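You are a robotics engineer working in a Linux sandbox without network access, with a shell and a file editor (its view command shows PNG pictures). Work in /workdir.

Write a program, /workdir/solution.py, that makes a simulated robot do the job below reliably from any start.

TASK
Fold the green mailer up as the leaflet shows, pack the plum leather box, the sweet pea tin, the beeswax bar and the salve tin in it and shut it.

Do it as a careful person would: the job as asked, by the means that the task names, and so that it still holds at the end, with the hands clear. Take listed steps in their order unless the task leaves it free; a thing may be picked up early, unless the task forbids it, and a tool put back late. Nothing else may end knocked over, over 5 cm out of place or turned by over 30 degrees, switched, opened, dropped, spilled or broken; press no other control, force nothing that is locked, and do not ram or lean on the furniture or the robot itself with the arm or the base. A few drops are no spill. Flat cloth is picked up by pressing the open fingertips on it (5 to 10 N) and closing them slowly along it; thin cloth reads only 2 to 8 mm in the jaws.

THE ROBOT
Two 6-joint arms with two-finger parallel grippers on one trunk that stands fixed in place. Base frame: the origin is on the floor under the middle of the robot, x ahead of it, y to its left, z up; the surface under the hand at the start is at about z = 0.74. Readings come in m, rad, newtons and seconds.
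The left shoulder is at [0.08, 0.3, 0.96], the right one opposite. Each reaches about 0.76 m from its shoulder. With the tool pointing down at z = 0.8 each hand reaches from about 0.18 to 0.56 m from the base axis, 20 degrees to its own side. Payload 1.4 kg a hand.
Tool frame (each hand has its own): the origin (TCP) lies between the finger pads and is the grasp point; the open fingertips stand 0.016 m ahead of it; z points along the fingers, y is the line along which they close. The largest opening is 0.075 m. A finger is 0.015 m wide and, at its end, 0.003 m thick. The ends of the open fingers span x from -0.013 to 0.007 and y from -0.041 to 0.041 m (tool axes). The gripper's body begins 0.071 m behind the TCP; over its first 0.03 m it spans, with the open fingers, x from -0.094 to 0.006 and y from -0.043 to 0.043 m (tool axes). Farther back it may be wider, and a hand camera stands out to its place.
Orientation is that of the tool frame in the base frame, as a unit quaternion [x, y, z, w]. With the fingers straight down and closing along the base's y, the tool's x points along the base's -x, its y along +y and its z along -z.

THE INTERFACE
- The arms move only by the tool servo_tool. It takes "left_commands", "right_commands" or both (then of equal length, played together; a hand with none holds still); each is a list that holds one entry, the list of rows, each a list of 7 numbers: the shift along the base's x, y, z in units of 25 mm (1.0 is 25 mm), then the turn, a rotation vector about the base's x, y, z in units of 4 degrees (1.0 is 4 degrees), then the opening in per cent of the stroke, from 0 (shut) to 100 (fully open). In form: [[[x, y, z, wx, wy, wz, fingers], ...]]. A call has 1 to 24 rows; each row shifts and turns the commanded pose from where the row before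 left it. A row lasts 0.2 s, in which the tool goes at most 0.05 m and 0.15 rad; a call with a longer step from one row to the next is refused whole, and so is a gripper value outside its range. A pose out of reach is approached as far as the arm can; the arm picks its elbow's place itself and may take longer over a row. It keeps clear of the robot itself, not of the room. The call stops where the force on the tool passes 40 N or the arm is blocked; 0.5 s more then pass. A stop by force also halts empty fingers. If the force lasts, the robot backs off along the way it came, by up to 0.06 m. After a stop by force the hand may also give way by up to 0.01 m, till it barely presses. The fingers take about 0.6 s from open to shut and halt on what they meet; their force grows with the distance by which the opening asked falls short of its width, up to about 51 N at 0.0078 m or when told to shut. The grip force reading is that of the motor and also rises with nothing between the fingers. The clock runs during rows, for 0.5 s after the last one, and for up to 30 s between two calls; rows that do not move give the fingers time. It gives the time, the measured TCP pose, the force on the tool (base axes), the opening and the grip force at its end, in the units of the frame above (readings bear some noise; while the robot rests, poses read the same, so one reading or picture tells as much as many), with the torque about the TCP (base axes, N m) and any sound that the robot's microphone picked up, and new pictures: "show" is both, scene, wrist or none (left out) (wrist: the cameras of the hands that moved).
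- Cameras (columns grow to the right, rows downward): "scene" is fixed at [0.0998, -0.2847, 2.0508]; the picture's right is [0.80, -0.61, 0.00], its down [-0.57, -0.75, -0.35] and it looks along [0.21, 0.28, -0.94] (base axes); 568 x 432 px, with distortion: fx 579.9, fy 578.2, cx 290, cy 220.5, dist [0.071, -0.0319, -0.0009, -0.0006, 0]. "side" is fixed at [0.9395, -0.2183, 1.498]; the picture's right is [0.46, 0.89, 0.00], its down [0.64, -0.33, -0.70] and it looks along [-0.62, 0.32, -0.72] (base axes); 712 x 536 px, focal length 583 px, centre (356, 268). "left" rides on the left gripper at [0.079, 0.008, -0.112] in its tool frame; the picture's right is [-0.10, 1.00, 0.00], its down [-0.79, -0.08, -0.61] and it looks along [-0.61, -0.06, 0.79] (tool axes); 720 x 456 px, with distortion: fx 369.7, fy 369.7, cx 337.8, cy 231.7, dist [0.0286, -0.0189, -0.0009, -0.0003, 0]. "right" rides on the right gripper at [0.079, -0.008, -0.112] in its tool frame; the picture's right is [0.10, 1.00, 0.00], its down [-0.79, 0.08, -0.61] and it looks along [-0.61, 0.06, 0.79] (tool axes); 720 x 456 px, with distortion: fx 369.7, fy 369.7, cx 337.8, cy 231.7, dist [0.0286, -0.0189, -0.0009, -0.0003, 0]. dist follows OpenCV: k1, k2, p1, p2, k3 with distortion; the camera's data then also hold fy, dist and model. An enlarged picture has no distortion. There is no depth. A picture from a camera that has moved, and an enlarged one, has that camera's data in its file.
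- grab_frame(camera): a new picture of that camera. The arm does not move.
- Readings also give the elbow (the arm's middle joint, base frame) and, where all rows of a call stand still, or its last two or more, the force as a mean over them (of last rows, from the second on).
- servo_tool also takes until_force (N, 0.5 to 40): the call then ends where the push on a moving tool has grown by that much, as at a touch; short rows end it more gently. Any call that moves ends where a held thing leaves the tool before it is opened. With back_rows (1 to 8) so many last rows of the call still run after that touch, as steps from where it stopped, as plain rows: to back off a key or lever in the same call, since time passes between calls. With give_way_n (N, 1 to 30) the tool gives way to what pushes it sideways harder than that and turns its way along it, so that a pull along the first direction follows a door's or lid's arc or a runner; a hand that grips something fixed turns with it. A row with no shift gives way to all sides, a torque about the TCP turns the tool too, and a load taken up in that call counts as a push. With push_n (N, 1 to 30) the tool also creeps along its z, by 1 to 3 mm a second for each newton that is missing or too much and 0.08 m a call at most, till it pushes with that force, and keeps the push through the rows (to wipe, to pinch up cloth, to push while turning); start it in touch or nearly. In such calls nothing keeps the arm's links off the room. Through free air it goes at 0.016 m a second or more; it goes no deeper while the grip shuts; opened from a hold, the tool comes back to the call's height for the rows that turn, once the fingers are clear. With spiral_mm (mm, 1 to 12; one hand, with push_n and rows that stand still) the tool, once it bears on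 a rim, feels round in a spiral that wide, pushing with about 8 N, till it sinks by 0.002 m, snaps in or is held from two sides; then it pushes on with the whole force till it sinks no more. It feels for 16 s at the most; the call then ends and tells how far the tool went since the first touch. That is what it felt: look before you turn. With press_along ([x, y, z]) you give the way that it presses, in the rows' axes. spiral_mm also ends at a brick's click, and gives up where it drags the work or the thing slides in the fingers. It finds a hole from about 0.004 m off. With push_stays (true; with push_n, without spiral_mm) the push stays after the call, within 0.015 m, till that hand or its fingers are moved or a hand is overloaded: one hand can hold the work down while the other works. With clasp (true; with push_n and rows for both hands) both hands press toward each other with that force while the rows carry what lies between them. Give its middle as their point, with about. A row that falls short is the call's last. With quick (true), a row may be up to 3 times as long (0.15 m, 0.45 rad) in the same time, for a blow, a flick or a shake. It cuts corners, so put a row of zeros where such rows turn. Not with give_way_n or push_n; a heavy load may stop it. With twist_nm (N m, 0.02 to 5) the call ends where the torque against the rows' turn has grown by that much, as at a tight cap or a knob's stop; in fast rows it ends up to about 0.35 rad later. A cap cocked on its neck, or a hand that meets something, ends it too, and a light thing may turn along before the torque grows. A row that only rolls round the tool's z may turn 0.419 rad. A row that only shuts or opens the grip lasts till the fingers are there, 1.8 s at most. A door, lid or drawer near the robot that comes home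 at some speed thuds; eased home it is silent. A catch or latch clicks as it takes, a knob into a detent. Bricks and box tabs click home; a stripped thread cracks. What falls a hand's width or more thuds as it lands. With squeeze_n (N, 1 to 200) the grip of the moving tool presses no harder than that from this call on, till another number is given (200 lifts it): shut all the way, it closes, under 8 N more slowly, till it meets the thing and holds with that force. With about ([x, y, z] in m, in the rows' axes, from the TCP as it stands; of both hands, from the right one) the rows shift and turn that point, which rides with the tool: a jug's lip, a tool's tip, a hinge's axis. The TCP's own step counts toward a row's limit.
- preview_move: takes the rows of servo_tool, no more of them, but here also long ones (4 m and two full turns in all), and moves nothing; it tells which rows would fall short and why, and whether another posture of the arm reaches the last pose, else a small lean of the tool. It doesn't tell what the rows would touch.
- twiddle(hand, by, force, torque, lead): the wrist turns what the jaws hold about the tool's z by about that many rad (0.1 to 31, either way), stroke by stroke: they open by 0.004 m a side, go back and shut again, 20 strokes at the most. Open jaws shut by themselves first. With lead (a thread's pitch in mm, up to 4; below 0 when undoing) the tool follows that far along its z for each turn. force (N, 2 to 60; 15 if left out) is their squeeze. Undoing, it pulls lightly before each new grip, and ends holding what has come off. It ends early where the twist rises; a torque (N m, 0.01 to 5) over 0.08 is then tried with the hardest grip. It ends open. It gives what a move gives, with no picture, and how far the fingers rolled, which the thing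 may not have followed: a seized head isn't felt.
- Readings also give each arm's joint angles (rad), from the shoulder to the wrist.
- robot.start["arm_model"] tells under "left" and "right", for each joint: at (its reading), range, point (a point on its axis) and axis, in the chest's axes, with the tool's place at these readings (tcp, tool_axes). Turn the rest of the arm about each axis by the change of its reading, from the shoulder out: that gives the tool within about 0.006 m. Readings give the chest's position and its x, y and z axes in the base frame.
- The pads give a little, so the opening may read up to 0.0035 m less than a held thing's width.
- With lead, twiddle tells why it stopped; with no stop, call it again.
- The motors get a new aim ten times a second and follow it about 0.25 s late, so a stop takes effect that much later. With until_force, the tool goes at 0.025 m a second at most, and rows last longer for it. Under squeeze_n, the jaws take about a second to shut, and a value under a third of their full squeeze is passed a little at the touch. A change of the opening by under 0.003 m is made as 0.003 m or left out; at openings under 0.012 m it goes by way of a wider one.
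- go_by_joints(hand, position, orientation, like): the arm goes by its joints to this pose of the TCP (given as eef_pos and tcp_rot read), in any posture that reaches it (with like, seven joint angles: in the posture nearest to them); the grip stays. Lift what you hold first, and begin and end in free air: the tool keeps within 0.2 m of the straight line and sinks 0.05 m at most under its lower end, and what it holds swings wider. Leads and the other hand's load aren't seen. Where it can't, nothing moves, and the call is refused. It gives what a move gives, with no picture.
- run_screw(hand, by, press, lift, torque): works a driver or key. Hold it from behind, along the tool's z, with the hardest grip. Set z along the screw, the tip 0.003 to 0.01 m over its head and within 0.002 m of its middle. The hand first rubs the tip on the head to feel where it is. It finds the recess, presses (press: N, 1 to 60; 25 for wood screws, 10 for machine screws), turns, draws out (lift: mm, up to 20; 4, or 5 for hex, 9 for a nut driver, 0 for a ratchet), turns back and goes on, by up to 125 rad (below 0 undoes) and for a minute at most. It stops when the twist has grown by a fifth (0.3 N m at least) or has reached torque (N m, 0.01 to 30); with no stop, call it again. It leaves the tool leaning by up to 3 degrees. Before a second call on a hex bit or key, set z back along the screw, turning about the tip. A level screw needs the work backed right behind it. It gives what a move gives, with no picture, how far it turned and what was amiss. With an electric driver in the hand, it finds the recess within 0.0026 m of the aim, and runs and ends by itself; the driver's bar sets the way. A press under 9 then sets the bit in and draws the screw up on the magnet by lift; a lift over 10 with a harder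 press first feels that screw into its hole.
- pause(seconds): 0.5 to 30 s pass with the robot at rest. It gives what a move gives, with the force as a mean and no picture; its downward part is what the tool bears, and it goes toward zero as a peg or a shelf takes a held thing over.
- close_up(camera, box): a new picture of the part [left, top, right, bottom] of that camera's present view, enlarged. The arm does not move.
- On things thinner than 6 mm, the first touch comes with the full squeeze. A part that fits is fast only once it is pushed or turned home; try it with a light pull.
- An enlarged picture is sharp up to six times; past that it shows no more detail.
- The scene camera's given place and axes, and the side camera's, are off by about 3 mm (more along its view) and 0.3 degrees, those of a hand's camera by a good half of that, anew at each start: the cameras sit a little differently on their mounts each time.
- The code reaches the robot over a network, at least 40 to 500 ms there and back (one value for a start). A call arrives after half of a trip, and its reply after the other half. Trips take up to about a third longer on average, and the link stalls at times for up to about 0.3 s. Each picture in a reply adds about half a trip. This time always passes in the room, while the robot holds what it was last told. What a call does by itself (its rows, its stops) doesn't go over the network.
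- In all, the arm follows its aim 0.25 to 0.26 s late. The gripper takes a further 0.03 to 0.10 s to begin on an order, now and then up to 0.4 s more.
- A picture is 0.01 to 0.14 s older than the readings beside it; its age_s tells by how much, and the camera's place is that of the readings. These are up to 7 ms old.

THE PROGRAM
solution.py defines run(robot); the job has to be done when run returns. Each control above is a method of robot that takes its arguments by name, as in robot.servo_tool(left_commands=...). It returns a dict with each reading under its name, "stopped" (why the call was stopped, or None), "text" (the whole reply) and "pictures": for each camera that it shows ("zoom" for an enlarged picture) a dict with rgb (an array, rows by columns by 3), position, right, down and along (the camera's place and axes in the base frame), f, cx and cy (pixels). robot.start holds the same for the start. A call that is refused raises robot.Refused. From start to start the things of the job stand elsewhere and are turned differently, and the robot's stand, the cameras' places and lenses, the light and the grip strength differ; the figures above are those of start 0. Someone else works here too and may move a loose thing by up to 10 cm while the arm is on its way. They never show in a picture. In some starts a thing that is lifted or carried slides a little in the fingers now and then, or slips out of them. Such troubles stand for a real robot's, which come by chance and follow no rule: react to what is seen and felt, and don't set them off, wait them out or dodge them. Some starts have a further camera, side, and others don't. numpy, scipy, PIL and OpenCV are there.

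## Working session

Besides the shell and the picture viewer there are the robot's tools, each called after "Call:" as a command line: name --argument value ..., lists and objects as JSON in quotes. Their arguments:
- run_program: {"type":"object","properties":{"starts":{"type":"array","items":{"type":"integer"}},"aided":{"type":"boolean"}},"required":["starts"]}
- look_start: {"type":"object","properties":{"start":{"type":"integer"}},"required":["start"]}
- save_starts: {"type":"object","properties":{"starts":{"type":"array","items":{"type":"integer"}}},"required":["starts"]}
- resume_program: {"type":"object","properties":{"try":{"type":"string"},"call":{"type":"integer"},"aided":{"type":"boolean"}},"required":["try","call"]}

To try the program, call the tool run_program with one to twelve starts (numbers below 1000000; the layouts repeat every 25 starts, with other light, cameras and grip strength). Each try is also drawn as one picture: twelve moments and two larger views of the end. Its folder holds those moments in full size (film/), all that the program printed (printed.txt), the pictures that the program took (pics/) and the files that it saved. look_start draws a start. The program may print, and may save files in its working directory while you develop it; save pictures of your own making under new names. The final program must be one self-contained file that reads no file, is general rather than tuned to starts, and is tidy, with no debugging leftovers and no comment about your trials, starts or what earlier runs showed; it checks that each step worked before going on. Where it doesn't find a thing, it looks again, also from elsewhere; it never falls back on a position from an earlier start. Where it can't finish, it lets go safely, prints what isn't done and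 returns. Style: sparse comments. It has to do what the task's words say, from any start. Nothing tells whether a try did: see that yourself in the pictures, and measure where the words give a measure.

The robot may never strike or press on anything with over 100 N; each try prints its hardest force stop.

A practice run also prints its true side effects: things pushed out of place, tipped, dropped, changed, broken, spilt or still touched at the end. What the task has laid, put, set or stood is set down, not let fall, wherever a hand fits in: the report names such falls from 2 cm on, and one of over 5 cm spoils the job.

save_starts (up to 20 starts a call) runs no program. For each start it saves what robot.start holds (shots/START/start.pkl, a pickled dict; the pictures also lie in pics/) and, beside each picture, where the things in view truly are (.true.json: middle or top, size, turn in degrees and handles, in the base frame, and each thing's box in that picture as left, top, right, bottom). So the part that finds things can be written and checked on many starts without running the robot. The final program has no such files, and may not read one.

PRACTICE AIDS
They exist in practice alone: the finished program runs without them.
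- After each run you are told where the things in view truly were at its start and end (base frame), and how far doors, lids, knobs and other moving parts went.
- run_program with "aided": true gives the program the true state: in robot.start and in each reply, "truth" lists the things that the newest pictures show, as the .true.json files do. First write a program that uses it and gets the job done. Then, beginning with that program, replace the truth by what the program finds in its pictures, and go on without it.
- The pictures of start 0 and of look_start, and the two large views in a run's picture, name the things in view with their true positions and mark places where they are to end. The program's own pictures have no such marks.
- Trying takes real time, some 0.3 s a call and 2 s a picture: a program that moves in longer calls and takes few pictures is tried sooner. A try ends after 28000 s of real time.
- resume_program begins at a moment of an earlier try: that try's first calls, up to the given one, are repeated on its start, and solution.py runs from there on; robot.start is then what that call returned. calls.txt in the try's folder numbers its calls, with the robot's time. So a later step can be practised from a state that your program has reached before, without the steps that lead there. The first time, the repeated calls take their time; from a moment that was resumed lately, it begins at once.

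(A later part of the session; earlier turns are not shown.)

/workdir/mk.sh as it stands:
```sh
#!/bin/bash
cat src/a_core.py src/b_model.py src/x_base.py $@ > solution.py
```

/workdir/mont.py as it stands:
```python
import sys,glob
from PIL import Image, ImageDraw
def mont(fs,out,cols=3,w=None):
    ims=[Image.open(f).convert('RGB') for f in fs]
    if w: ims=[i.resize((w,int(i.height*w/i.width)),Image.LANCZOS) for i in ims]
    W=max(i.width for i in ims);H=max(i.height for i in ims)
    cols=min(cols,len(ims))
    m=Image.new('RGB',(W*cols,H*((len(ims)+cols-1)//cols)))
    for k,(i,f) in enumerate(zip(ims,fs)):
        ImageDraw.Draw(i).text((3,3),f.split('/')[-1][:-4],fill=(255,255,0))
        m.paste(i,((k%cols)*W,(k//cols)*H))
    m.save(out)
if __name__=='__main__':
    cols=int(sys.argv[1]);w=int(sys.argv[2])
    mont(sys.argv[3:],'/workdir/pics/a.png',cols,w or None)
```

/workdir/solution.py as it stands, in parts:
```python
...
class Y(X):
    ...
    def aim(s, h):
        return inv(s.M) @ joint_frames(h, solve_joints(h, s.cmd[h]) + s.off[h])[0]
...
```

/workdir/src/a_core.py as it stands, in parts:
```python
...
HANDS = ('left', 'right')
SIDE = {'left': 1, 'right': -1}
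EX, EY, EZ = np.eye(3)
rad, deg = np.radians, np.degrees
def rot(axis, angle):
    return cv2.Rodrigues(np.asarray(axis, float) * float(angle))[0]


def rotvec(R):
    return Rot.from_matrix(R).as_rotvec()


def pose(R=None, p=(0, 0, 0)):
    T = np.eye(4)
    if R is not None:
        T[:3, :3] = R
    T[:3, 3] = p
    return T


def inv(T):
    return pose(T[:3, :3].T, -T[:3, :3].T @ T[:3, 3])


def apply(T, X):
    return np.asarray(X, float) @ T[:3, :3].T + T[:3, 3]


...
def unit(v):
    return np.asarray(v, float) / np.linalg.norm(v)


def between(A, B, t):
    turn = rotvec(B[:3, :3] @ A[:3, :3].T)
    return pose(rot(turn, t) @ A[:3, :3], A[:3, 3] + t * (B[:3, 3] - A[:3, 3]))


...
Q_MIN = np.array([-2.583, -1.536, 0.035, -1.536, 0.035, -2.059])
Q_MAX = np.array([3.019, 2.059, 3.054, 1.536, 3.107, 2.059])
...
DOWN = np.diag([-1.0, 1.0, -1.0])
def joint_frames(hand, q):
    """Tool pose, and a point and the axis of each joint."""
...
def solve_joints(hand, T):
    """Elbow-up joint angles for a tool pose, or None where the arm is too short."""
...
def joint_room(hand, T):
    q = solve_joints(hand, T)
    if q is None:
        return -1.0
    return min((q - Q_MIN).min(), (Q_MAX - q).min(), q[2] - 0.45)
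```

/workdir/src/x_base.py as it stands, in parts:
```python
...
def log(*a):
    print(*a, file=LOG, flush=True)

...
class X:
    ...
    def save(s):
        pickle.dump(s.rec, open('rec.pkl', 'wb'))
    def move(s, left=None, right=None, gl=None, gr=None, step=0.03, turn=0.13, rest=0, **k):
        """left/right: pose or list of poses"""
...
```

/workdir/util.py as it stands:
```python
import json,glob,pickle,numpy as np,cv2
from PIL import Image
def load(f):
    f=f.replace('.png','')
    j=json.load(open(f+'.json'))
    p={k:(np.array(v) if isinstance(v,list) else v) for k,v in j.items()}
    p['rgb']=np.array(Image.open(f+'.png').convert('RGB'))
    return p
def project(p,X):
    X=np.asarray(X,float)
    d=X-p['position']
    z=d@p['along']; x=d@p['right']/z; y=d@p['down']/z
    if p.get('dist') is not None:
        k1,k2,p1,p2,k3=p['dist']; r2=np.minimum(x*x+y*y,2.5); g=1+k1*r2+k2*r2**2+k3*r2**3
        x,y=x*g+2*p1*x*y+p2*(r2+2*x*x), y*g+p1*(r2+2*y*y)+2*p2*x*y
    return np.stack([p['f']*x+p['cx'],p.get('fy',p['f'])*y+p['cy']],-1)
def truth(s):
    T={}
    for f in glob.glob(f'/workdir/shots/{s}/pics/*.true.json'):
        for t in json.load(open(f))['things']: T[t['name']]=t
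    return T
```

```bash
cd /workdir; cat > last.sh <<'E'
#!/bin/bash
ls -d /workdir/runs/* | tail -1
E
chmod +x last.sh; R=$(./last.sh); cut -c1-170 $R/log.txt; python3 mont.py 3 500 $(ls $R/pics/*zoom.png | sed -n '1p;2p;3p;4p;6p;8p')
```

```text
1 t 2.2 l p[0.3831 0.2855 0.884 ] e[-3.3 -3.9  7.6] r[-0.4  0.2  1.2] F[0.4, 0.1, 2.0] g0.0751 r p[0.3701 0.0228 0.8844] e[-1.  -1.3  4.6] r[ 1.2 -0.2  0.7] F[-5.7, -5.9,
2 t 3.8 r p[0.3714 0.0259 0.787 ] e[-0.7  0.9 12.4] r[0.4 0.3 0.4] F[0.7, 0.7, 2.2] g0.0751  
3 t 5.3 r p[0.3764 0.03   0.7809] e[ 4.2  4.9 13.3] r[ 1.5 -0.8  0.4] F[0.5, 0.0, 1.3] g0.0751  
   tip [ 4.2 13.3 22.5] [  4.6 -61.7  20.4]
4 t 6.7 r p[0.3762 0.0301 0.7761] e[ 4.   5.  13.5] r[ 1.5 -0.8  0.4] F[-0.9, -1.1, 1.7] g0.0751  
   tip [ 4.1 13.3 18.1] [  4.5 -61.8  16. ]
5 t 8.2 r p[0.3764 0.0303 0.771 ] e[ 4.2  5.1 13.4] r[ 1.5 -0.8  0.4] F[0.7, -0.1, 2.7] g0.0751  
   tip [ 4.1 13.2 12.2] [  4.5 -61.9  10.2]
6 t 9.8 r p[0.3767 0.0307 0.7658] e[ 4.4  5.5 13.2] r[ 1.5 -0.8  0.3] F[1.2, -0.4, 2.4] g0.0751  
   tip [ 4.2 13.4  7.1] [  4.7 -61.7   5.1]
7 t 11.2 r p[0.3763 0.0302 0.761 ] e[ 4.   5.  13.5] r[ 1.4 -0.6  0.3] F[0.0, -0.4, 3.6] g0.0751  
   tip [ 3.8 13.   2.3] [  4.2 -62.1   0.3]
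8 t 13.1 l p[0.3891 0.2761 0.7933] e[3.4 0.7 7. ] r[ 1.2 -0.6  0.2] F[0.2, -0.6, 1.5] g0.0751  
9 t 14.7 l p[0.391  0.2753 0.7826] e[ 5.3 -0.1  8.3] r[ 0.8 -1.2  0.1] F[0.3, -0.1, 2.1] g0.0751  
   tip [  5.9 258.9  17.1]
10 t 16.1 l p[0.3911 0.2753 0.7745] e[ 5.3 -0.1  8.1] r[ 0.7 -1.2  0.1] F[0.5, -1.7, 2.0] g0.0751  
   tip [  5.9 258.9   8.5]
11 t 17.6 l p[0.3915 0.2755 0.7682] e[5.7 0.1 7.8] r[ 0.7 -1.2  0.1] F[0.5, -0.6, 1.5] g0.0751  
   tip [  6.1 258.9   2.3]
12 t 19.3 l p[0.3902 0.2728 0.7662] e[4.9 5.4 5.8] r[ 0.7 -1.2 -0.1] F[1.3, 0.8, 2.2] g0.0751  
   tip [  5.3 256.4   0.5]
13 t 20.7 l p[0.3893 0.267  0.7662] e[4.4 6.6 4.8] r[ 0.7 -1.1 -0.3] F[1.4, 1.5, 2.4] g0.0751  
   tip [  4.6 249.8   0.1]
14 t 22.3 l p[0.3895 0.2663 0.7654] e[ 4.9 10.9  3. ] r[ 1.3 -1.1 -0.1] F[2.4, 3.1, 1.1] g0.0751  
   tip [  5.3 249.7  -0. ]
   TRUTH 15 [([0.376, 0.053, 0.741], -93.0, 0)] {'left inner wall': 0, 'left wall top': 0, 'left outer wall': 0, 'back wall': 0, 'front wall': 0, 'right outer wall': 0, '
   TRUTH 16 [([0.376, 0.053, 0.741], -93.0, 0)] {'left inner wall': 0, 'left wall top': 0, 'left outer wall': 0, 'back wall': 0, 'front wall': 0, 'right outer wall': 0, '
17 t 24.6 l p[0.389  0.2662 0.766 ] e[ 4.4 10.8 -4.4] r[ 1.5 -1.  -0.2] F[2.7, 2.3, -1.3] g0.0751  
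   tip [  4.7 249.4   0.7]
   TRUTH 18 [([0.376, 0.053, 0.741], -93.0, 0)] {'left inner wall': 0, 'left wall top': 0, 'left outer wall': 0, 'back wall': 0, 'front wall': 0, 'right outer wall': 0, '
19 t 26.8 l p[0.3831 0.2605 0.7705] e[-1.4  6.1 -7.8] r[ 0.9  0.4 -0.3] F[2.4, 0.1, -2.7] g0.0751  
   tip [ -1.2 243.2   4.6]
   TRUTH 20 [([0.375, 0.05, 0.741], -92.0, 0)] {'left inner wall': 0, 'left wall top': 0, 'left outer wall': 0, 'back wall': 0, 'front wall': 0, 'right outer wall': 0, 'l
21 t 29.2 l p[0.3804 0.2561 0.7814] e[-3.9  4.7 -8.9] r[ 0.8  0.8 -0.2] F[2.0, 0.2, -1.6] g0.0751  
   tip [ -4.3 239.2  15.5]
   TRUTH 22 [([0.375, 0.05, 0.741], -92.0, 0)] {'left inner wall': 0, 'left wall top': 0, 'left outer wall': 0, 'back wall': 0, 'front wall': 0, 'right outer wall': 0, 'l
23 t 31.7 l p[0.3761 0.2502 0.7959] e[ -7.8   4.8 -10.3] r[ 0.8  1.3 -0.3] F[0.7, 1.3, -2.2] g0.0751  
   tip [ -8.3 233.2  30.2]
   TRUTH 24 [([0.375, 0.05, 0.741], -92.0, 0)] {'left inner wall': 0, 'left wall top': 0, 'left outer wall': 0, 'back wall': 0, 'front wall': 0, 'right outer wall': 0, 'l
25 t 34.3 l p[0.3755 0.2376 0.8105] e[ -7.7   5.2 -10.7] r[ 0.8  1.5 -0.2] F[-0.2, 0.6, -2.4] g0.0751  
   tip [ -8.3 219.6  44.6]
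   TRUTH 26 [([0.375, 0.05, 0.741], -92.0, 0)] {'left wall top': 0, 'left inner wall': 0, 'left outer wall': 0, 'back wall': 0, 'front wall': 0, 'right outer wall': 0, 'l
27 t 37.0 l p[0.3745 0.218  0.8207] e[ -7.5   5.6 -10.5] r[ 0.7  1.5 -0.2] F[-1.0, 1.1, -3.3] g0.0751  
   tip [ -8.8 200.7  54.8]
   TRUTH 28 [([0.375, 0.05, 0.741], -92.0, 0)] {'left wall top': 0, 'left outer wall': 0, 'left inner wall': 0, 'back wall': 0, 'front wall': 0, 'right outer wall': 0, 'l
29 t 39.7 l p[0.3738 0.1975 0.8255] e[ -7.1   5.1 -10.7] r[ 0.8  1.5 -0.2] F[0.0, -0.5, -2.7] g0.0751  
   tip [ -7.7 179.7  59.8]
   TRUTH 30 [([0.375, 0.05, 0.741], -92.0, 0)] {'left outer wall': 0, 'left wall top': 0, 'back wall': 0, 'left inner wall': 0, 'front wall': 0, 'right outer wall': 0, 'l
31 t 42.3 l p[0.3876 0.2785 0.905 ] e[  2.    1.1 -10.9] r[ 0.7 -0.2  0.5] F[-0.6, -0.6, -1.1] g0.0751  
   TRUTH 32 [([0.375, 0.05, 0.741], -92.0, 0)] {'back wall': 0, 'front wall': 0, 'right outer wall': 0, 'right back ear': 0, 'right front ear': 0, 'right wall top': 0, 'l
   TRUTH 33 [([0.375, 0.05, 0.741], -92.0, 0)] {'back wall': 0, 'front wall': 0, 'right outer wall': 0, 'right back ear': 0, 'right front ear': 0, 'right wall top': 0, 'l
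```

View /workdir/pics/a.png

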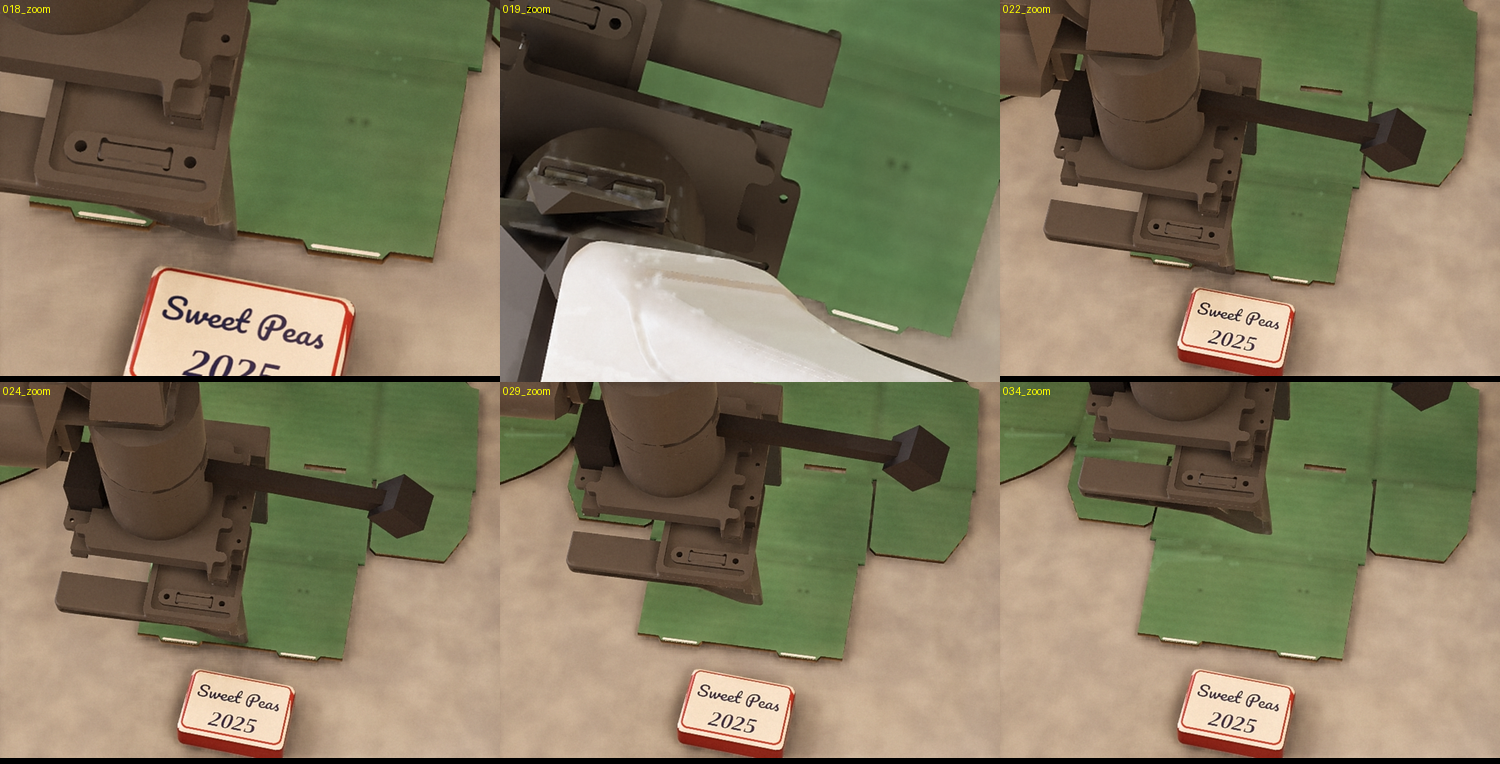

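```bash
cd /workdir; cat > ident.py <<'E'
from dev import *
for h in HANDS:
  E=[];Tq=[];Q=[]
  for f in sys.argv[1:]:
    prev=None
    for n,name,r,c in pickle.load(open(f+'/rec.pkl','rb')):
        if name!='servo_tool': continue
        q=np.delete(r[h+'_joint angles'],2)
        if prev is not None and np.abs(c[h]-prev).max()<1e-9: continue
        prev=c[h]
        T,P,ax=joint_frames(h,q);J=np.vstack([np.cross(ax,T[:3,3]-P).T,ax.T])
        E.append(solve_joints(h,c[h])-q);Tq.append(J.T@np.r_[r[h+'_ft_force'],r[h+'_ft_torque']]);Q.append(q)
  E=np.array(E);Tq=np.array(Tq)
  for j in range(6):
    A=np.c_[E[:,j],np.ones(len(E))];k=np.linalg.lstsq(A,Tq[:,j],rcond=None)[0]
    print(h,j,'k,b',k,'res',(A@k-Tq[:,j]).std().round(3),'e mrad',np.sort(E[:,j]*1000).round().astype(int)[::2])
E
python3 ident.py runs/005_start2 runs/006_start2
```

```text
left 0 k,b [-20.317  -0.135] res 0.366 e mrad [-14 -12 -11 -11 -10  -8  -7  -6  -6  -6  -3  -2   1   2   2   3   5   5   7   7   9  10  18]
left 1 k,b [-0.01  -0.079] res 0.553 e mrad [-25 -24 -23 -22 -20 -20 -18 -18 -17 -14 -10   2  13  16  17  18  19  20  21  22  23  27  32]
left 2 k,b [-59.367  -0.41 ] res 0.578 e mrad [-43 -38 -25 -24 -24 -22 -19 -16 -10   3   5   6   7   7   8   9   9  10  11  13  16  18  19]
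left 3 k,b [22.202 -0.106] res 0.74 e mrad [-25 -20 -17 -15 -11 -10  -9  -9  -8  -7  -6  -6  -5  -4   7  10  11  14  14  18  23  25  42]
left 4 k,b [-4.602  0.029] res 0.187 e mrad [-26 -24 -22 -20 -20 -19 -17 -17 -15 -14 -13 -13 -13 -12  -9   5   8   9  10  11  14  16  30]
left 5 k,b [-3.202 -0.005] res 0.125 e mrad [-42 -27 -19 -16 -16 -13 -12 -11  -9  -9  -6   5   8   9   9   9  10  11  11  12  15  22  31]
right 0 k,b [-12.202  -0.049] res 0.381 e mrad [-9 -4 -4 -2 -2  0  0  2  2  2  3  5  7  7  9 12]
right 1 k,b [8.942 0.021] res 0.817 e mrad [-36 -34 -31 -27 -21   7  13  14  15  19  21  22  22  24  26  36]
right 2 k,b [-74.816   0.259] res 0.773 e mrad [-46 -30 -25 -21 -18 -13  -2   6  11  12  15  15  15  16  21  28]
right 3 k,b [55.48   0.404] res 0.905 e mrad [-34 -15 -13 -10 -10  -8  -8  -7  -2   2   6  11  15  18  21  32]
right 4 k,b [-0.807  0.021] res 0.169 e mrad [-17 -14 -13 -10  -9  -7   1  11  11  11  12  13  14  16  16  20]
right 5 k,b [-4.142 -0.036] res 0.143 e mrad [-35 -13 -11  -9  -8  -7   2   6   7   7   7   8   9  10  13  16]
```

```bash
cd /workdir; cat > exp.py <<'E'
def run(robot):
    x=X(robot)
    for P in ((.3,.25,.86),(.5,.2,.86)):
      q0={h:solve_joints(h,pose(DOWN,(P[0],SIDE[h]*P[1],P[2]))) for h in HANDS}
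      def to(d,**k):
        r=x.move(**{h:joint_frames(h,q0[h]+d)[0] for h in HANDS},**k)
        log('J',np.round(d*1000).astype(int),*[(h[0],np.round((q0[h]+d-np.delete(r[h+'_joint angles'],2))*1000).astype(int).tolist(),r[h+'_ft_force'],r[h+'_ft_torque']) for h in HANDS])
      to(np.zeros(6))
      for sg in (np.array([1,1,1,1,1,1]),np.array([1,-1,1,-1,-1,1])):
        for a in (20,40,60,60,50,40,30,20,10,0,-20,-40): to(sg*a/1000.)
        to(sg*-.04,rest=15)
        to(sg*.04,step=.004)
        to(sg*-.04,step=.04)
        to(sg*0.)
    x.save()
E
./mk.sh exp.py
```

```text
(no output)
```

Call:
run_program --starts '[5]'

```text
start 5: the program ran to its end; ended at 86 s after 66 calls; force stops 0; side effects: none; picture: runs/007_start5/film.png
truly, at the start (base frame, m): green mailer middle [0.435, -0.029, 0.741], turned -87.0 degrees; plum leather box middle [0.317, -0.266, 0.749], turned 168.0 degrees; green mailer inside top [0.439, -0.029, 0.743], turned -87.0 degrees; sweet pea tin middle [0.622, 0.295, 0.748], turned -74.0 degrees; beeswax bar middle [0.33, 0.32, 0.748], turned 165.0 degrees; salve tin middle [0.59, -0.34, 0.749], turned -118.0 degrees; green mailer right front ear middle [0.343, -0.169, 0.741], turned to -0.0 degrees (shut 90.0, open 0.0); green mailer right wall top middle [0.444, -0.209, 0.741], turned to 0.0 degrees (shut 90.0, open 0.0); green mailer right outer wall middle [0.442, -0.172, 0.741], turned to 0.0 degrees (shut 90.0, open 0.0); green mailer right inner wall middle [0.446, -0.246, 0.741], turned to 0.0 degrees (shut 90.0, open 0.0); green mailer left front ear middle [0.329, 0.1, 0.741], turned to -0.0 degrees (shut 90.0, open 0.0); green mailer left outer wall middle [0.427, 0.113, 0.741], turned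 to 0.0 degrees (shut 90.0, open 0.0); green mailer left wall top middle [0.425, 0.15, 0.741], turned to 0.0 degrees (shut 90.0, open 0.0); green mailer front wall middle [0.335, -0.035, 0.741], turned to 0.0 degrees (shut 90.0, open 0.0); green mailer right back ear middle [0.541, -0.159, 0.741], turned to 0.0 degrees (shut 90.0, open 0.0); green mailer left inner wall middle [0.423, 0.187, 0.741], turned to 0.0 degrees (shut 90.0, open 0.0)
truly, at the end (base frame, m): green mailer middle [0.435, -0.029, 0.741], turned -87.0 degrees; plum leather box middle [0.317, -0.266, 0.749], turned 168.0 degrees; green mailer inside top [0.439, -0.029, 0.743], turned -87.0 degrees; sweet pea tin middle [0.622, 0.295, 0.748], turned -74.0 degrees; beeswax bar middle [0.33, 0.32, 0.748], turned 165.0 degrees; salve tin middle [0.59, -0.34, 0.749], turned -118.0 degrees; green mailer right wall top middle [0.444, -0.209, 0.741], turned to 0.0 degrees (shut 90.0, open 0.0); green mailer right back ear middle [0.541, -0.159, 0.741], turned to 0.0 degrees (shut 90.0, open 0.0); green mailer right inner wall middle [0.446, -0.246, 0.741], turned to 0.0 degrees (shut 90.0, open 0.0); green mailer right outer wall middle [0.442, -0.172, 0.741], turned to 0.0 degrees (shut 90.0, open 0.0); green mailer left inner wall middle [0.423, 0.187, 0.741], turned to 0.0 degrees (shut 90.0, open 0.0); green mailer left wall top middle [0.425, 0.15, 0.741], turned to 0.0 degrees (shut 90.0, open 0.0); green mailer left back ear middle [0.527, 0.111, 0.741], turned to 0.0 degrees (shut 90.0, open 0.0); green mailer left outer wall middle [0.427, 0.113, 0.741], turned to 0.0 degrees (shut 90.0, open 0.0); green mailer right lid wing middle [0.642, -0.141, 0.741], turned to 0.0 degrees (shut 90.0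, open 0.0); green mailer right front ear middle [0.343, -0.169, 0.741], turned to -0.0 degrees (shut 90.0, open 0.0)
truly, parts that move: green mailer right front ear turns from 90 (shut) to 0 (open) degrees: -0 at the start, -0 to -0 on the way, -0 at the end; green mailer right wall top turns from 90 (shut) to 0 (open) degrees: 0 at the start, 0 to 0 on the way, 0 at the end; green mailer right outer wall turns from 90 (shut) to 0 (open) degrees: 0 at the start, 0 to 0 on the way, 0 at the end; green mailer right inner wall turns from 90 (shut) to 0 (open) degrees: 0 at the start, 0 to 0 on the way, 0 at the end; green mailer left front ear turns from 90 (shut) to 0 (open) degrees: -0 at the start, -0 to -0 on the way, -0 at the end; green mailer left outer wall turns from 90 (shut) to 0 (open) degrees: 0 at the start, 0 to 0 on the way, 0 at the end; green mailer left wall top turns from 90 (shut) to 0 (open) degrees: 0 at the start, 0 to 0 on the way, 0 at the end; green mailer front wall turns from 90 (shut) to 0 (open) degrees: 0 at the start, 0 to 0 on the way, 0 at the end
```

```bash
cd /workdir; R=$(./last.sh); grep ^J $R/log.txt | python3 -c "
import sys,re
for l in sys.stdin:
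    m=re.findall(r'\[[^\]]*\]',l); print(m[0][:10],m[1],m[2],m[4])
"
```

```text
[0 0 0 0 0 [-9, -18, 17, -39, 5, -30] [2.7, -0.5, -0.6] [-6, -19, 12, -27, 9, -8]
[20 20 20  [7, 1, 11, 4, 15, 7] [3.0, 0.3, 1.3] [7, 2, 14, 9, 15, 11]
[40 40 40  [12, 17, 15, 13, 18, 15] [0.2, 0.5, 1.9] [8, 19, 14, 11, 16, 12]
[60 60 60  [12, 16, 13, 14, 17, 16] [-0.4, 0.6, 1.6] [7, 14, 13, 14, 17, 7]
[60 60 60  [11, 14, 13, 10, 10, 9] [0.2, 0.3, 1.9] [7, 14, 11, 10, 11, 5]
[50 50 50  [1, 4, 3, 0, 1, 1] [0.2, 0.1, 0.5] [-1, 4, 1, 0, 3, -5]
[40 40 40  [-4, -4, -7, -8, -7, -9] [-0.2, -1.0, -1.6] [-6, -6, -7, -8, -5, -11]
[30 30 30  [-7, -14, -16, -11, -15, -14] [0.1, -2.0, -1.7] [-12, -14, -16, -11, -13, -16]
[20 20 20  [-5, -20, -17, -14, -16, -15] [0.3, -0.5, -2.1] [-10, -24, -17, -10, -15, -14]
[10 10 10  [-6, -13, -20, -10, -14, -11] [-0.7, -1.5, -1.6] [-11, -16, -18, -10, -14, -11]
[0 0 0 0 0 [-8, -21, -14, -15, -14, -14] [0.1, -1.7, -2.9] [-11, -18, -16, -13, -16, -13]
[-20 -20 - [-5, -19, -15, -17, -16, -12] [0.4, -0.3, -2.6] [-8, -22, -19, -12, -15, -14]
[-40 -40 - [-7, -18, -19, -16, -19, -13] [-0.9, -0.1, -1.9] [-9, -19, -21, -9, -15, -14]
[-40 -40 - [-4, -14, -18, -13, -14, -6] [0.1, -0.5, -2.2] [-7, -19, -16, -8, -10, -11]
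[40 40 40  [8, 19, 14, 10, 12, 10] [0.0, 0.3, 1.8] [12, 15, 17, 6, 14, 12]
[-40 -40 - [-4, -18, -7, -20, -15, -7] [-1.1, -0.4, -2.0] [-7, -16, -12, -13, -15, -7]
[0 0 0 0 0 [12, 15, 21, 8, 16, 19] [1.3, 0.5, 1.5] [8, 14, 17, 11, 14, 15]
[ 20 -20   [9, -6, 20, -14, -4, 18] [2.1, 0.9, 1.1] [9, -6, 14, -12, -6, 16]
[ 40 -40   [6, -25, 19, -22, -17, 10] [4.3, -0.6, -0.8] [10, -25, 17, -18, -10, 17]
[ 60 -60   [9, -20, 20, -22, -14, 16] [4.1, -0.2, 0.5] [9, -22, 21, -21, -13, 14]
[ 60 -60   [7, -20, 18, -19, -11, 11] [4.6, 0.0, 0.0] [9, -18, 18, -14, -7, 12]
[ 50 -50   [1, -10, 8, -9, -1, 2] [0.9, 0.0, -0.2] [2, -10, 6, -4, 1, 2]
[ 40 -40   [-6, 0, 0, -1, 7, -6] [-1.1, -1.4, -1.0] [-4, 0, -4, 6, 7, -6]
[ 30 -30   [-4, 10, -10, 8, 16, -9] [-3.1, -0.8, 0.1] [-9, 8, -12, 11, 12, -11]
[ 20 -20   [-8, 15, -13, 7, 12, -14] [-4.1, 0.2, -1.0] [-10, 16, -15, 9, 12, -10]
[ 10 -10   [-6, 18, -16, 10, 13, -6] [-5.0, 0.3, -1.1] [-4, 18, -18, 10, 16, -6]
[0 0 0 0 0 [-8, 15, -14, 8, 12, -13] [-5.1, -0.3, -0.3] [-8, 15, -13, 4, 14, -9]
[-20  20 - [-3, 16, -15, 9, 17, -12] [-4.5, -0.2, -1.0] [-5, 18, -17, 11, 15, -10]
[-40  40 - [-4, 17, -14, 10, 19, -11] [-3.9, 0.3, -0.6] [-7, 14, -14, 10, 18, -13]
[-40  40 - [-4, 15, -12, 8, 14, -6] [-4.5, -0.3, -1.0] [-6, 14, -12, 4, 14, -9]
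[ 40 -40   [6, -21, 20, -23, -14, 10] [4.3, 0.3, -0.3] [12, -21, 19, -18, -8, 15]
[-40  40 - [-6, 24, -19, 22, 28, -23] [-3.4, 0.6, -0.5] [-11, 22, -19, 22, 30, -21]
[0 0 0 0 0 [8, -19, 19, -22, -14, 17] [3.6, -0.1, -2.1] [8, -21, 24, -23, -14, 13]
[0 0 0 0 0 [9, 29, -23, 51, -10, 12] [-5.8, 2.4, -0.6] [9, 25, -33, 55, -7, 10]
[20 20 20  [8, 22, 4, 8, 8, 18] [-5.2, 1.7, -0.3] [8, 22, 11, 5, 10, 15]
[40 40 40  [7, 25, 21, 7, 14, 15] [-0.7, 0.6, 1.8] [8, 20, 24, 6, 16, 15]
[60 60 60  [7, 29, 15, 13, 17, 16] [-0.6, 1.3, 1.9] [7, 24, 16, 12, 17, 13]
[60 60 60  [6, 28, 11, 12, 13, 13] [-0.5, 0.1, 2.0] [6, 24, 13, 10, 15, 9]
[50 50 50  [-1, 16, 3, -5, 5, 3] [-5.6, 1.1, 0.2] [-1, 16, -1, 0, 5, -1]
[40 40 40  [-7, 6, -7, -14, -5, -6] [-2.6, 1.3, -0.1] [-7, 8, -11, -10, -3, -7]
[30 30 30  [-5, -4, -3, -22, -12, -7] [-5.8, 1.4, -1.4] [-9, -2, -5, -18, -12, -9]
[20 20 20  [-6, -12, -10, -21, -11, -10] [-2.5, 0.1, -1.4] [-6, -11, 1, -23, -9, -5]
[10 10 10  [-6, -22, -4, -21, -11, -11] [-0.3, -1.4, -1.2] [-8, -19, -2, -21, -11, -6]
[0 0 0 0 0 [-9, -32, -11, -20, -16, -9] [-1.6, 0.1, -1.7] [-9, -27, -2, -19, -12, -9]
[-20 -20 - [-8, -33, -15, -19, -18, -13] [0.6, -0.4, -2.3] [-6, -42, -4, -23, -15, -10]
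[-40 -40 - [-5, -39, -3, -26, -14, -9] [-1.0, 0.2, -2.2] [-5, -24, -16, -8, -10, -7]
[-40 -40 - [-5, -38, -2, -22, -10, -7] [1.2, -0.6, -2.2] [-5, -22, -14, -8, -10, -5]
[40 40 40  [5, 28, 10, 13, 12, 8] [-0.3, 0.7, 2.1] [5, 25, 7, 11, 12, 10]
[-40 -40 - [-4, -34, -19, -20, -24, -16] [0.9, -0.1, -1.7] [-7, -34, -16, -15, -24, -19]
[0 0 0 0 0 [3, 13, 0, 4, 12, 10] [-4.1, 0.8, -0.8] [5, 6, 23, 2, 16, 10]
[ 20 -20   [6, -7, 20, -12, -4, 13] [3.9, -0.8, 1.6] [4, -16, 20, -18, -2, 13]
[ 40 -40   [5, -25, 28, -24, -10, 8] [6.6, -1.8, 0.7] [3, -36, 21, -19, -12, 10]
[ 60 -60   [4, -42, 20, -23, -13, 13] [9.0, -2.1, 0.1] [6, -31, 15, -16, -16, 14]
[ 60 -60   [2, -37, 18, -14, -7, 9] [10.6, -2.3, 0.6] [4, -30, 13, -7, -11, 11]
[ 50 -50   [-3, -25, 3, -2, 1, 1] [2.6, -0.4, -1.2] [-3, -20, -2, 5, -3, 1]
[ 40 -40   [-11, -15, -7, 6, 9, -9] [0.1, -2.1, -1.3] [-11, -8, -16, 6, 6, -7]
[ 30 -30   [-7, -7, -17, 11, 14, -10] [-5.1, 0.5, -1.0] [-10, 2, -22, 11, 14, -9]
[ 20 -20   [-8, 3, -11, 7, 13, -13] [-6.9, 0.7, -1.1] [-8, 14, -31, 17, 15, -6]
[ 10 -10   [-9, 13, -16, 8, 13, -9] [-8.5, 2.0, -1.8] [-11, 22, -21, 11, 13, -9]
[0 0 0 0 0 [-7, 23, -24, 14, 16, -11] [-9.4, 0.9, -0.8] [-9, 29, -21, 13, 16, -11]
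[-20  20 - [-4, 24, -11, 10, 18, -13] [-7.3, 1.1, -0.3] [-8, 24, -24, 15, 11, -13]
[-40  40 - [-7, 21, -12, 7, 19, -12] [-9.1, 1.3, -0.5] [-12, 30, -26, 18, 16, -11]
[-40  40 - [-5, 18, -7, 0, 16, -7] [-9.5, 1.0, -1.2] [-7, 14, -2, -1, 12, -7]
[ 40 -40   [5, -36, 22, -22, -14, 12] [7.4, -1.0, -0.1] [8, -34, 16, -13, -8, 14]
[-40  40 - [-2, 25, -19, 13, 16, -12] [-9.7, 0.1, -1.2] [-2, 18, -9, 4, 16, -12]
[0 0 0 0 0 [5, -19, 23, -26, -14, 16] [6.2, -0.9, 0.9] [7, -26, 30, -24, -14, 16]
```

```bash
cd /workdir; cat > ident.py <<'E'
from dev import *
A=[];b=[]
for h in HANDS:
  for f in sys.argv[1:]:
    for n,name,r,c in pickle.load(open(f+'/rec.pkl','rb')):
        if name!='servo_tool': continue
        q=np.delete(r[h+'_joint angles'],2)
        T,P,ax=joint_frames(h,q);J=np.vstack([np.cross(ax,T[:3,3]-P).T,ax.T])
        e=solve_joints(h,c[h])-q
        A.append(-np.linalg.inv(J.T)*e);b.append(np.r_[r[h+'_ft_force'],r[h+'_ft_torque']])
A=np.array(A);b=np.array(b);w=np.array([1,1,1,20,20,20])
k=np.linalg.lstsq((A*w[:,None]).reshape(-1,6),(b*w).ravel(),rcond=None)[0]
print(k,(A@k-b).std(0),b.std(0))
k=np.linalg.lstsq(A[:,:3].reshape(-1,6),b[:,:3].ravel(),rcond=None)[0]
print(k,(A@k-b).std(0))
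k=np.linalg.lstsq(A[:,3:].reshape(-1,6),b[:,3:].ravel(),rcond=None)[0]
print(k,(A@k-b).std(0))
E
python3 ident.py runs/007_start5; python3 ident.py runs/005_start2 runs/006_start2
```

```text
[-3.928  3.21   1.226 -1.843  3.703  2.735] [4.241 1.03  1.217 0.028 0.064 0.023] [4.563 1.079 1.315 0.061 0.038 0.042]
[ 23.36   24.925  20.791 -15.993 -42.679   0.917] [1.825 0.698 0.889 0.567 0.864 0.062]
[-6.266  0.805 -0.175  0.504  3.65   2.681] [4.506 1.078 1.32  0.027 0.029 0.023]
[-1.483 -0.482  3.255 -0.633  3.472  2.273] [2.786 1.945 1.909 0.052 0.043 0.034] [2.973 2.06  1.982 0.066 0.048 0.042]
[20.325 27.182 12.761  8.424  1.882  1.974] [1.488 1.009 1.104 0.393 0.59  0.218]
[-3.687 -1.147  0.568  1.661  3.483  2.185] [2.965 2.05  1.936 0.045 0.031 0.029]
```

```bash
cd /workdir
cat > src/c_motion.py <<'E'


STIFFNESS = np.array([80, 80, 80, 10, 10, 10.0])
STROKE = 0.075


class Failure(Exception):
    pass


def jacobian(hand, q, point):
    T, points, axes = joint_frames(hand, q)
    return np.cross(axes, apply(T, point) - points).T, axes.T


def weight_torques(hand, q):
    T, points, axes = joint_frames(hand, q)
    masses = ((1.4, points[1:3].mean(0), 2), (1.0, points[2:4].mean(0), 3),
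              (0.45, points[4], 4), (0.9, apply(T, (-0.044, 0, -0.09)), 6))
    torques = np.zeros(6)
    for mass, centre, n in masses:
        torques[:n] += (np.cross(centre - points[:n], -9.81 * mass * EZ) * axes[:n]).sum(1)
    return torques


class Aim:
    """A wanted true tool pose, with the jaws' opening in m and the force that the fingertips are to exert."""

    def __init__(self, T, gap=None, push=(0, 0, 0)):
        self.T, self.gap, self.push = T, gap, np.array(push, float)


class Arm:
    """Turns wanted poses into commands that allow for the joints' offsets, friction and softness."""

    def __init__(self, hand, reading):
        self.hand = hand
        self.offset = np.zeros(6)
        self.read(reading)
        self.resync()
        self.aim = Aim(self.T, min(self.gap, STROKE))

    def read(self, reading):
        self.q = np.delete(reading[self.hand + '_joint angles'], 2)
        self.gap = reading[self.hand + '_finger_gap']
        self.force = np.array(reading[self.hand + '_ft_force'])

    def resync(self):
        self.wanted, self.way, self.trim = self.q.copy(), np.zeros(6), np.zeros(6)
        self.sent = joint_frames(self.hand, self.q)[0]

    def error(self, q):
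        return self.offset

    @property
    def T(self):
        return joint_frames(self.hand, self.q + self.error(self.q))[0]

    def friction(self, q):
        band = np.array([0.007, 0.005, 0.015, 0.012, 0.014, 0.011])
        band[1] += 0.0021 * abs(weight_torques(self.hand, q)[1])
        return band

    def command(self, aim):
        q = solve_joints(self.hand, aim.T)
        if q is None:
            raise Failure(f'the {self.hand} hand cannot reach that far')
        q = q - self.error(q)
        moved = q - self.wanted
        self.way = np.clip(self.way + moved / 0.002, -1, 1)
        self.trim *= np.exp(-np.abs(moved) / 0.03)
        self.wanted, self.aim = q, aim
        press = jacobian(self.hand, q, (-0.003, 0, 0.016))[0].T @ aim.push / STIFFNESS
        return joint_frames(self.hand, np.clip(q + self.way * self.friction(q) + self.trim + press, Q_MIN, Q_MAX))[0]

    def correct(self):
        """Lean on each joint that has stuck short of its place."""
        miss = self.wanted - self.q
        off = np.abs(miss) > np.array([1.5, 1.5, 1.5, 3, 3, 8]) / 1000
        turned = off & (np.sign(miss) != self.way)
        self.trim = np.where(turned, 0, self.trim + off * np.clip(miss, -0.012, 0.012))
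        self.way = np.where(off, np.sign(miss), self.way)

    def rows_to(self, T, gap, n):
        shift = (T[:3, 3] - self.sent[:3, 3]) / 0.025 / n
        turn = deg(rotvec(T[:3, :3] @ self.sent[:3, :3].T)) / 4 / n
        self.sent = T
        return [[float(v) for v in (*shift, *turn, np.clip(100 * gap / STROKE, 0, 100))]] * n


def distance(A, B):
    return np.linalg.norm(A[:3, 3] - B[:3, 3]), np.linalg.norm(rotvec(A[:3, :3] @ B[:3, :3].T))


class Rig:
    def __init__(self, robot):
        self.robot = robot
        self.arms = {hand: Arm(hand, robot.start) for hand in HANDS}

    def call(self, control, **arguments):
        reply = getattr(self.robot, control)(**arguments)
        if 'left_joint angles' in reply:
            for arm in self.arms.values():
                arm.read(reply)
        return reply

    def move(self, paths, step=0.025, turn=0.11, rest=0, **options):
        """Take the hands together through their lists of aims; returns the last reply."""
        paths = {hand: list(path) if isinstance(path, (list, tuple)) else [path] for hand, path in paths.items()}
        last = {hand: self.arms[hand].aim for hand in paths}
        moments = []
        for k in range(max(map(len, paths.values()))):
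            goal = {hand: path[min(k, len(path) - 1)] for hand, path in paths.items()}
            goal = {hand: Aim(a.T, last[hand].gap if a.gap is None else a.gap, a.push) for hand, a in goal.items()}
            spans = [distance(last[hand].T, goal[hand].T) for hand in paths]
            n = max(1, int(np.ceil(max(max(d / step, a / turn) for d, a in spans) - 1e-6)))
            for t in np.arange(1, n + 1) / n:
                moments.append({hand: Aim(between(last[hand].T, a.T, t), a.gap, last[hand].push + t * (a.push - last[hand].push))
                                for hand, a in goal.items()})
            last = goal
        moments += moments[-1:] * rest
        rows = {hand: [] for hand in paths}
        for moment in moments:
            sent = {hand: self.arms[hand].command(aim) for hand, aim in moment.items()}
            spans = [distance(self.arms[hand].sent, T) for hand, T in sent.items()]
            n = max(1, int(np.ceil(max(max(d / 0.048, a / 0.145) for d, a in spans))))
            for hand, T in sent.items():
                rows[hand] += self.arms[hand].rows_to(T, moment[hand].gap, n)
        total = len(rows[hand])
        show = options.pop('show', None)
        for first in range(0, total, 24):
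            arguments = {hand + '_commands': [r[first:first + 24]] for hand, r in rows.items()}
            if show and first + 24 >= total:
                arguments['show'] = show
            reply = self.call('servo_tool', **arguments, **options)
            if reply['stopped']:
                for hand in paths:
                    arm = self.arms[hand]
                    arm.resync()
                    arm.aim = Aim(arm.T, last[hand].gap)
                break
        return reply

    def settle(self, hands, within=0.0015, tries=3):
        for _ in range(tries):
            late = [hand for hand in hands if distance(self.arms[hand].T, self.arms[hand].aim.T)[0] > within]
            if not late:
                return
            for hand in late:
                self.arms[hand].correct()
            self.move({hand: self.arms[hand].aim for hand in late})
E
cat > src/x_base.py <<'E'
import pickle, os
np.set_printoptions(suppress=True, precision=4, linewidth=200)
LOG = open('log.txt', 'w')
def log(*a):
    print(*a, file=LOG, flush=True)
OFF = {'left': rad([-0.27, 0.45, -0.45, 0.67, -0.08, -2.79]), 'right': rad([-0.81, 0.2, 0.74, -0.47, -1.59, 1.49])}
SHORT = lambda k: k.replace('left ', 'L').replace('right ', 'R').replace(' wall', '').replace('wall ', '').replace('lid wing', 'wing').replace('front ear', 'fe').replace('back ear', 'be')
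def tool(down, across):
    z = unit(down); x = unit(np.asarray(across, float) - z * (z @ across))
    return np.c_[x, np.cross(z, x), z]
class X(Rig):
    def __init__(s, robot, M=None, off=None):
        super().__init__(robot)
        s.n = 0; s.M = M; s.cams = {k: {a: b for a, b in v.items() if a != 'rgb'} for k, v in robot.start['pictures'].items()}
        for h in HANDS:
            if off: s.arms[h].offset = off[h]; s.arms[h].aim.T = s.arms[h].T
    def checkpoint(s, name):
        d = dict(s.__dict__); d.pop('robot')
        d['arms'] = {h: {k: (v.__dict__ if isinstance(v, Aim) else v) for k, v in a.__dict__.items()} for h, a in s.arms.items()}
        pickle.dump(d, open(f'ck_{name}.pkl', 'wb')); log('CHECKPOINT', name, s.n)
    @classmethod
    def restore(c, robot, f):
        s = c.__new__(c); s.__dict__.update(pickle.load(open(f, 'rb'))); s.robot = robot
        for h, d in list(s.arms.items()):
            a = Arm.__new__(Arm); a.__dict__.update(d); a.aim = Aim(**d['aim']); s.arms[h] = a
        return s
    def call(s, control, **k):
        r = super().call(control, **k); s.n += 1; s.r = {a: b for a, b in r.items() if a != 'pictures'}
        if control == 'servo_tool':
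            extra = [l for l in r['text'].split('\n') if not l.startswith(('time', 'left_', 'right_', 'chest', 'left joints', 'right joints', 'truth')) and l]
            log(s.n, *[f"{h[0]} {s.tip(h).tolist()} e{((a.T[:3,3]-a.aim.T[:3,3])@s.M[:3,:3]*1000).round(0).astype(int).tolist()} F{a.force.round().astype(int).tolist()} g{a.gap*1000:.1f}" for h, a in s.arms.items() if h + '_commands' in k], r['stopped'] or '', extra or '')
        return r
    def tip(s, h):
        f = getattr(s, 'fing', {}).get(h, 0)
        return (apply(inv(s.M) @ s.arms[h].T, (-.003, f * s.arms[h].gap / 2, .016)) * 1000).round(1)
    def at(s, p, R, f=0, gap=.075, push=(0, 0, 0)):
        """aim with fingertip f (+1/-1, 0 middle) at p (mm, mailer frame)"""
        a = Aim(s.M @ pose(R, np.array(p) / 1000 - R @ np.array([-.003, f * gap / 2, .016])), gap, s.M[:3, :3] @ push); a.f = f
        return a
    def go(s, left=None, right=None, settle=False, **k):
        P = {h: v for h, v in (('left', left), ('right', right)) if v is not None}
        s.fing = getattr(s, 'fing', {})
        for h, v in P.items():
            for a in (v if isinstance(v, list) else [v]):
                s.fing[h] = getattr(a, 'f', 0)
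                if joint_room(h, a.T) < .02: log('   TIGHT', h, solve_joints(h, a.T))
        r = s.move(P, **k)
        if settle: s.settle(P)
        return r
    def zoom(s, cam, X, size):
        p = s.cams[cam]
        d = np.asarray(X) - p['position']; z = d @ p['along']
        u = p['cx'] + p['f'] * d @ p['right'] / z; v = p['cy'] + p['f'] * d @ p['down'] / z
        H, W = (432, 568) if cam == 'scene' else (536, 712)
        w = min(W, p['f'] * size / z); h = w * H / W
        u = np.clip(u, w / 2, W - w / 2); v = np.clip(v, h / 2, H - h / 2)
        return s.call('close_up', camera=cam, box=[int(u - w / 2), int(v - h / 2), int(u + w / 2), int(v + h / 2)])
    def truth(s, r):
        a = {SHORT(t['name'][13:]): t['now'] for t in r.get('truth', []) if 'now' in t}
        m = [t for t in r.get('truth', []) if t['name'] == 'green mailer']
        if m:
            s.trueM = pose(rot(EZ, rad(m[0]['yaw'] + 90)), m[0]['centre'][:2] + [.74])
            m = (apply(inv(s.M), m[0]['centre']) * 1000).round().astype(int).tolist(), round(deg(rotvec(s.trueM[:3, :3] @ s.M[:3, :3].T))[2]), m[0]['tilt']
        s.ang = getattr(s, 'ang', {}); s.ang.update(a)
        log('   TRUTH', s.n, m, ' '.join(f'{k}:{v:.0f}' for k, v in sorted(a.items()) if abs(v) > .6))
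        return a
    def look(s, X=(0, 0, 30), size=.45, cams=('side',)):
        for c in cams:
            a = s.truth(s.zoom(c, apply(s.M, np.array(X) / 1000), size))
        return a
M2 = pose(rot(EZ, rad(-3)), (.376, .053, .74))
E
sed -i 's/src\/b_model.py/src\/b_model.py src\/c_motion.py/' mk.sh
cat > exp.py <<'E'
def run(robot):
    x=X(robot,M2,OFF)
    Rh=DOWN
    x.go(left=x.at((0,240,120),DOWN),right=x.at((0,-30,120),Rh))
    x.go(right=x.at((0,-30,15),Rh),settle=True)
    x.go(right=x.at((0,-30,3),Rh),step=.005)
    for f in (4,8,12):
        x.go(right=x.at((0,-30,3),Rh,push=(0,0,-f)),rest=2)
    x.checkpoint('hold')
    R=rot(EX,rad(-15))@DOWN
    A=lambda y,z,f=0,fz=0:x.at((0,y,z),R,1,push=(0,-f,-fz))
    x.go(left=A(256,15),settle=True)
    x.go(left=A(256,0,0,1),step=.004)
    x.go(left=[A(248,0,0,1),A(248,0,2,1),A(248,0,4,0.5)],step=.004,rest=1)
    x.look((0,230,0),.15)
    for y,z in ((248,4),(248,10),(246,20),(242,40),(230,60),(210,80),(180,100)):
        x.go(left=A(y,z,4 if z<30 else 1),step=.004,rest=1)
        x.look((0,200,20),.3)
    x.go(left=[A(260,100),A(260,150)])
    x.look((0,200,20),.3,('side','scene'))
E
./mk.sh exp.py
```

```text
(no output)
```

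Call:
run_program --starts '[2]' --aided true

```text
start 2: the program ran to its end; ended at 43 s after 32 calls; force stops 0; side effects: gift box is still touched; picture: runs/008_start2/film.png
truly, at the start (base frame, m): green mailer middle [0.376, 0.053, 0.741], turned -93.0 degrees; plum leather box middle [0.579, -0.196, 0.749], turned 85.0 degrees; green mailer inside top [0.38, 0.053, 0.743], turned -93.0 degrees; sweet pea tin middle [0.381, 0.348, 0.748], turned 174.0 degrees; beeswax bar middle [0.437, 0.411, 0.748], turned 12.0 degrees; salve tin middle [0.448, -0.283, 0.749], turned 20.0 degrees; green mailer right outer wall middle [0.369, -0.089, 0.741], turned to 0.0 degrees (shut 90.0, open 0.0); green mailer right front ear middle [0.27, -0.076, 0.741], turned to -0.0 degrees (shut 90.0, open 0.0); green mailer right wall top middle [0.367, -0.126, 0.741], turned to 0.0 degrees (shut 90.0, open 0.0); green mailer right inner wall middle [0.365, -0.163, 0.741], turned to 0.0 degrees (shut 90.0, open 0.0); green mailer right back ear middle [0.468, -0.087, 0.741], turned to 0.0 degrees (shut 90.0, open 0.0); green mailer front wall middle [0.276, 0.058, 0.741], turned to 0.0 degrees (shut 90.0, open 0.0); green mailer left front ear middle [0.284, 0.193, 0.741], turned to -0.0 degrees (shut 90.0, open 0.0); green mailer left outer wall middle [0.384, 0.196, 0.741], turned to 0.0 degrees (shut 90.0, open 0.0); green mailer left wall top middle [0.386, 0.233, 0.741], turned to 0.0 degrees (shut 90.0, open 0.0); green mailer back wall middle [0.477, 0.048, 0.741], turned to -0.0 degrees (shut 90.0, open 0.0)
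truly, at the end (base frame, m): green mailer middle [0.376, 0.053, 0.741], turned -93.0 degrees; plum leather box middle [0.579, -0.196, 0.749], turned 85.0 degrees; green mailer inside top [0.38, 0.053, 0.743], turned -93.0 degrees; sweet pea tin middle [0.381, 0.348, 0.748], turned 174.0 degrees; beeswax bar middle [0.437, 0.411, 0.748], turned 12.0 degrees; salve tin middle [0.448, -0.283, 0.749], turned 20.0 degrees; green mailer front wall middle [0.276, 0.058, 0.742], turned to 0.0 degrees (shut 90.0, open 0.0); green mailer back wall middle [0.477, 0.048, 0.741], turned to 0.0 degrees (shut 90.0, open 0.0); green mailer right outer wall middle [0.369, -0.089, 0.742], turned to 0.0 degrees (shut 90.0, open 0.0); green mailer right front ear middle [0.27, -0.077, 0.742], turned to 0.0 degrees (shut 90.0, open 0.0); green mailer right back ear middle [0.468, -0.087, 0.742], turned to 0.0 degrees (shut 90.0, open 0.0); green mailer right wall top middle [0.367, -0.127, 0.742], turned to -0.0 degrees (shut 90.0, open 0.0); green mailer left outer wall middle [0.384, 0.195, 0.741], turned to -0.0 degrees (shut 90.0, open 0.0); green mailer left inner wall middle [0.387, 0.269, 0.742], turned to 0.4 degrees (shut 90.0, open 0.0); green mailer left wall top middle [0.386, 0.232, 0.742], turned to 0.2 degrees (shut 90.0, open 0.0); green mailer right inner wall middle [0.365, -0.164, 0.742], turned to -0.0 degrees (shut 90.0, open 0.0)
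truly, parts that move: green mailer right outer wall turns from 90 (shut) to 0 (open) degrees: 0 at the start, 0 to 0 on the way, 0 at the end; green mailer right front ear turns from 90 (shut) to 0 (open) degrees: -0 at the start, -0 to -0 on the way, 0 at the end; green mailer right wall top turns from 90 (shut) to 0 (open) degrees: 0 at the start, 0 to 0 on the way, -0 at the end; green mailer right inner wall turns from 90 (shut) to 0 (open) degrees: 0 at the start, 0 to 0 on the way, -0 at the end; green mailer right back ear turns from 90 (shut) to 0 (open) degrees: 0 at the start, 0 to 0 on the way, 0 at the end; green mailer front wall turns from 90 (shut) to 0 (open) degrees: 0 at the start, 0 to 0 on the way, 0 at the end; green mailer left front ear turns from 90 (shut) to 0 (open) degrees: -0 at the start, -0 to -0 on the way, 0 at the end; green mailer left outer wall turns from 90 (shut) to 0 (open) degrees: 0 at the start, 0 to 4.3 on the way, -0 at the end
```

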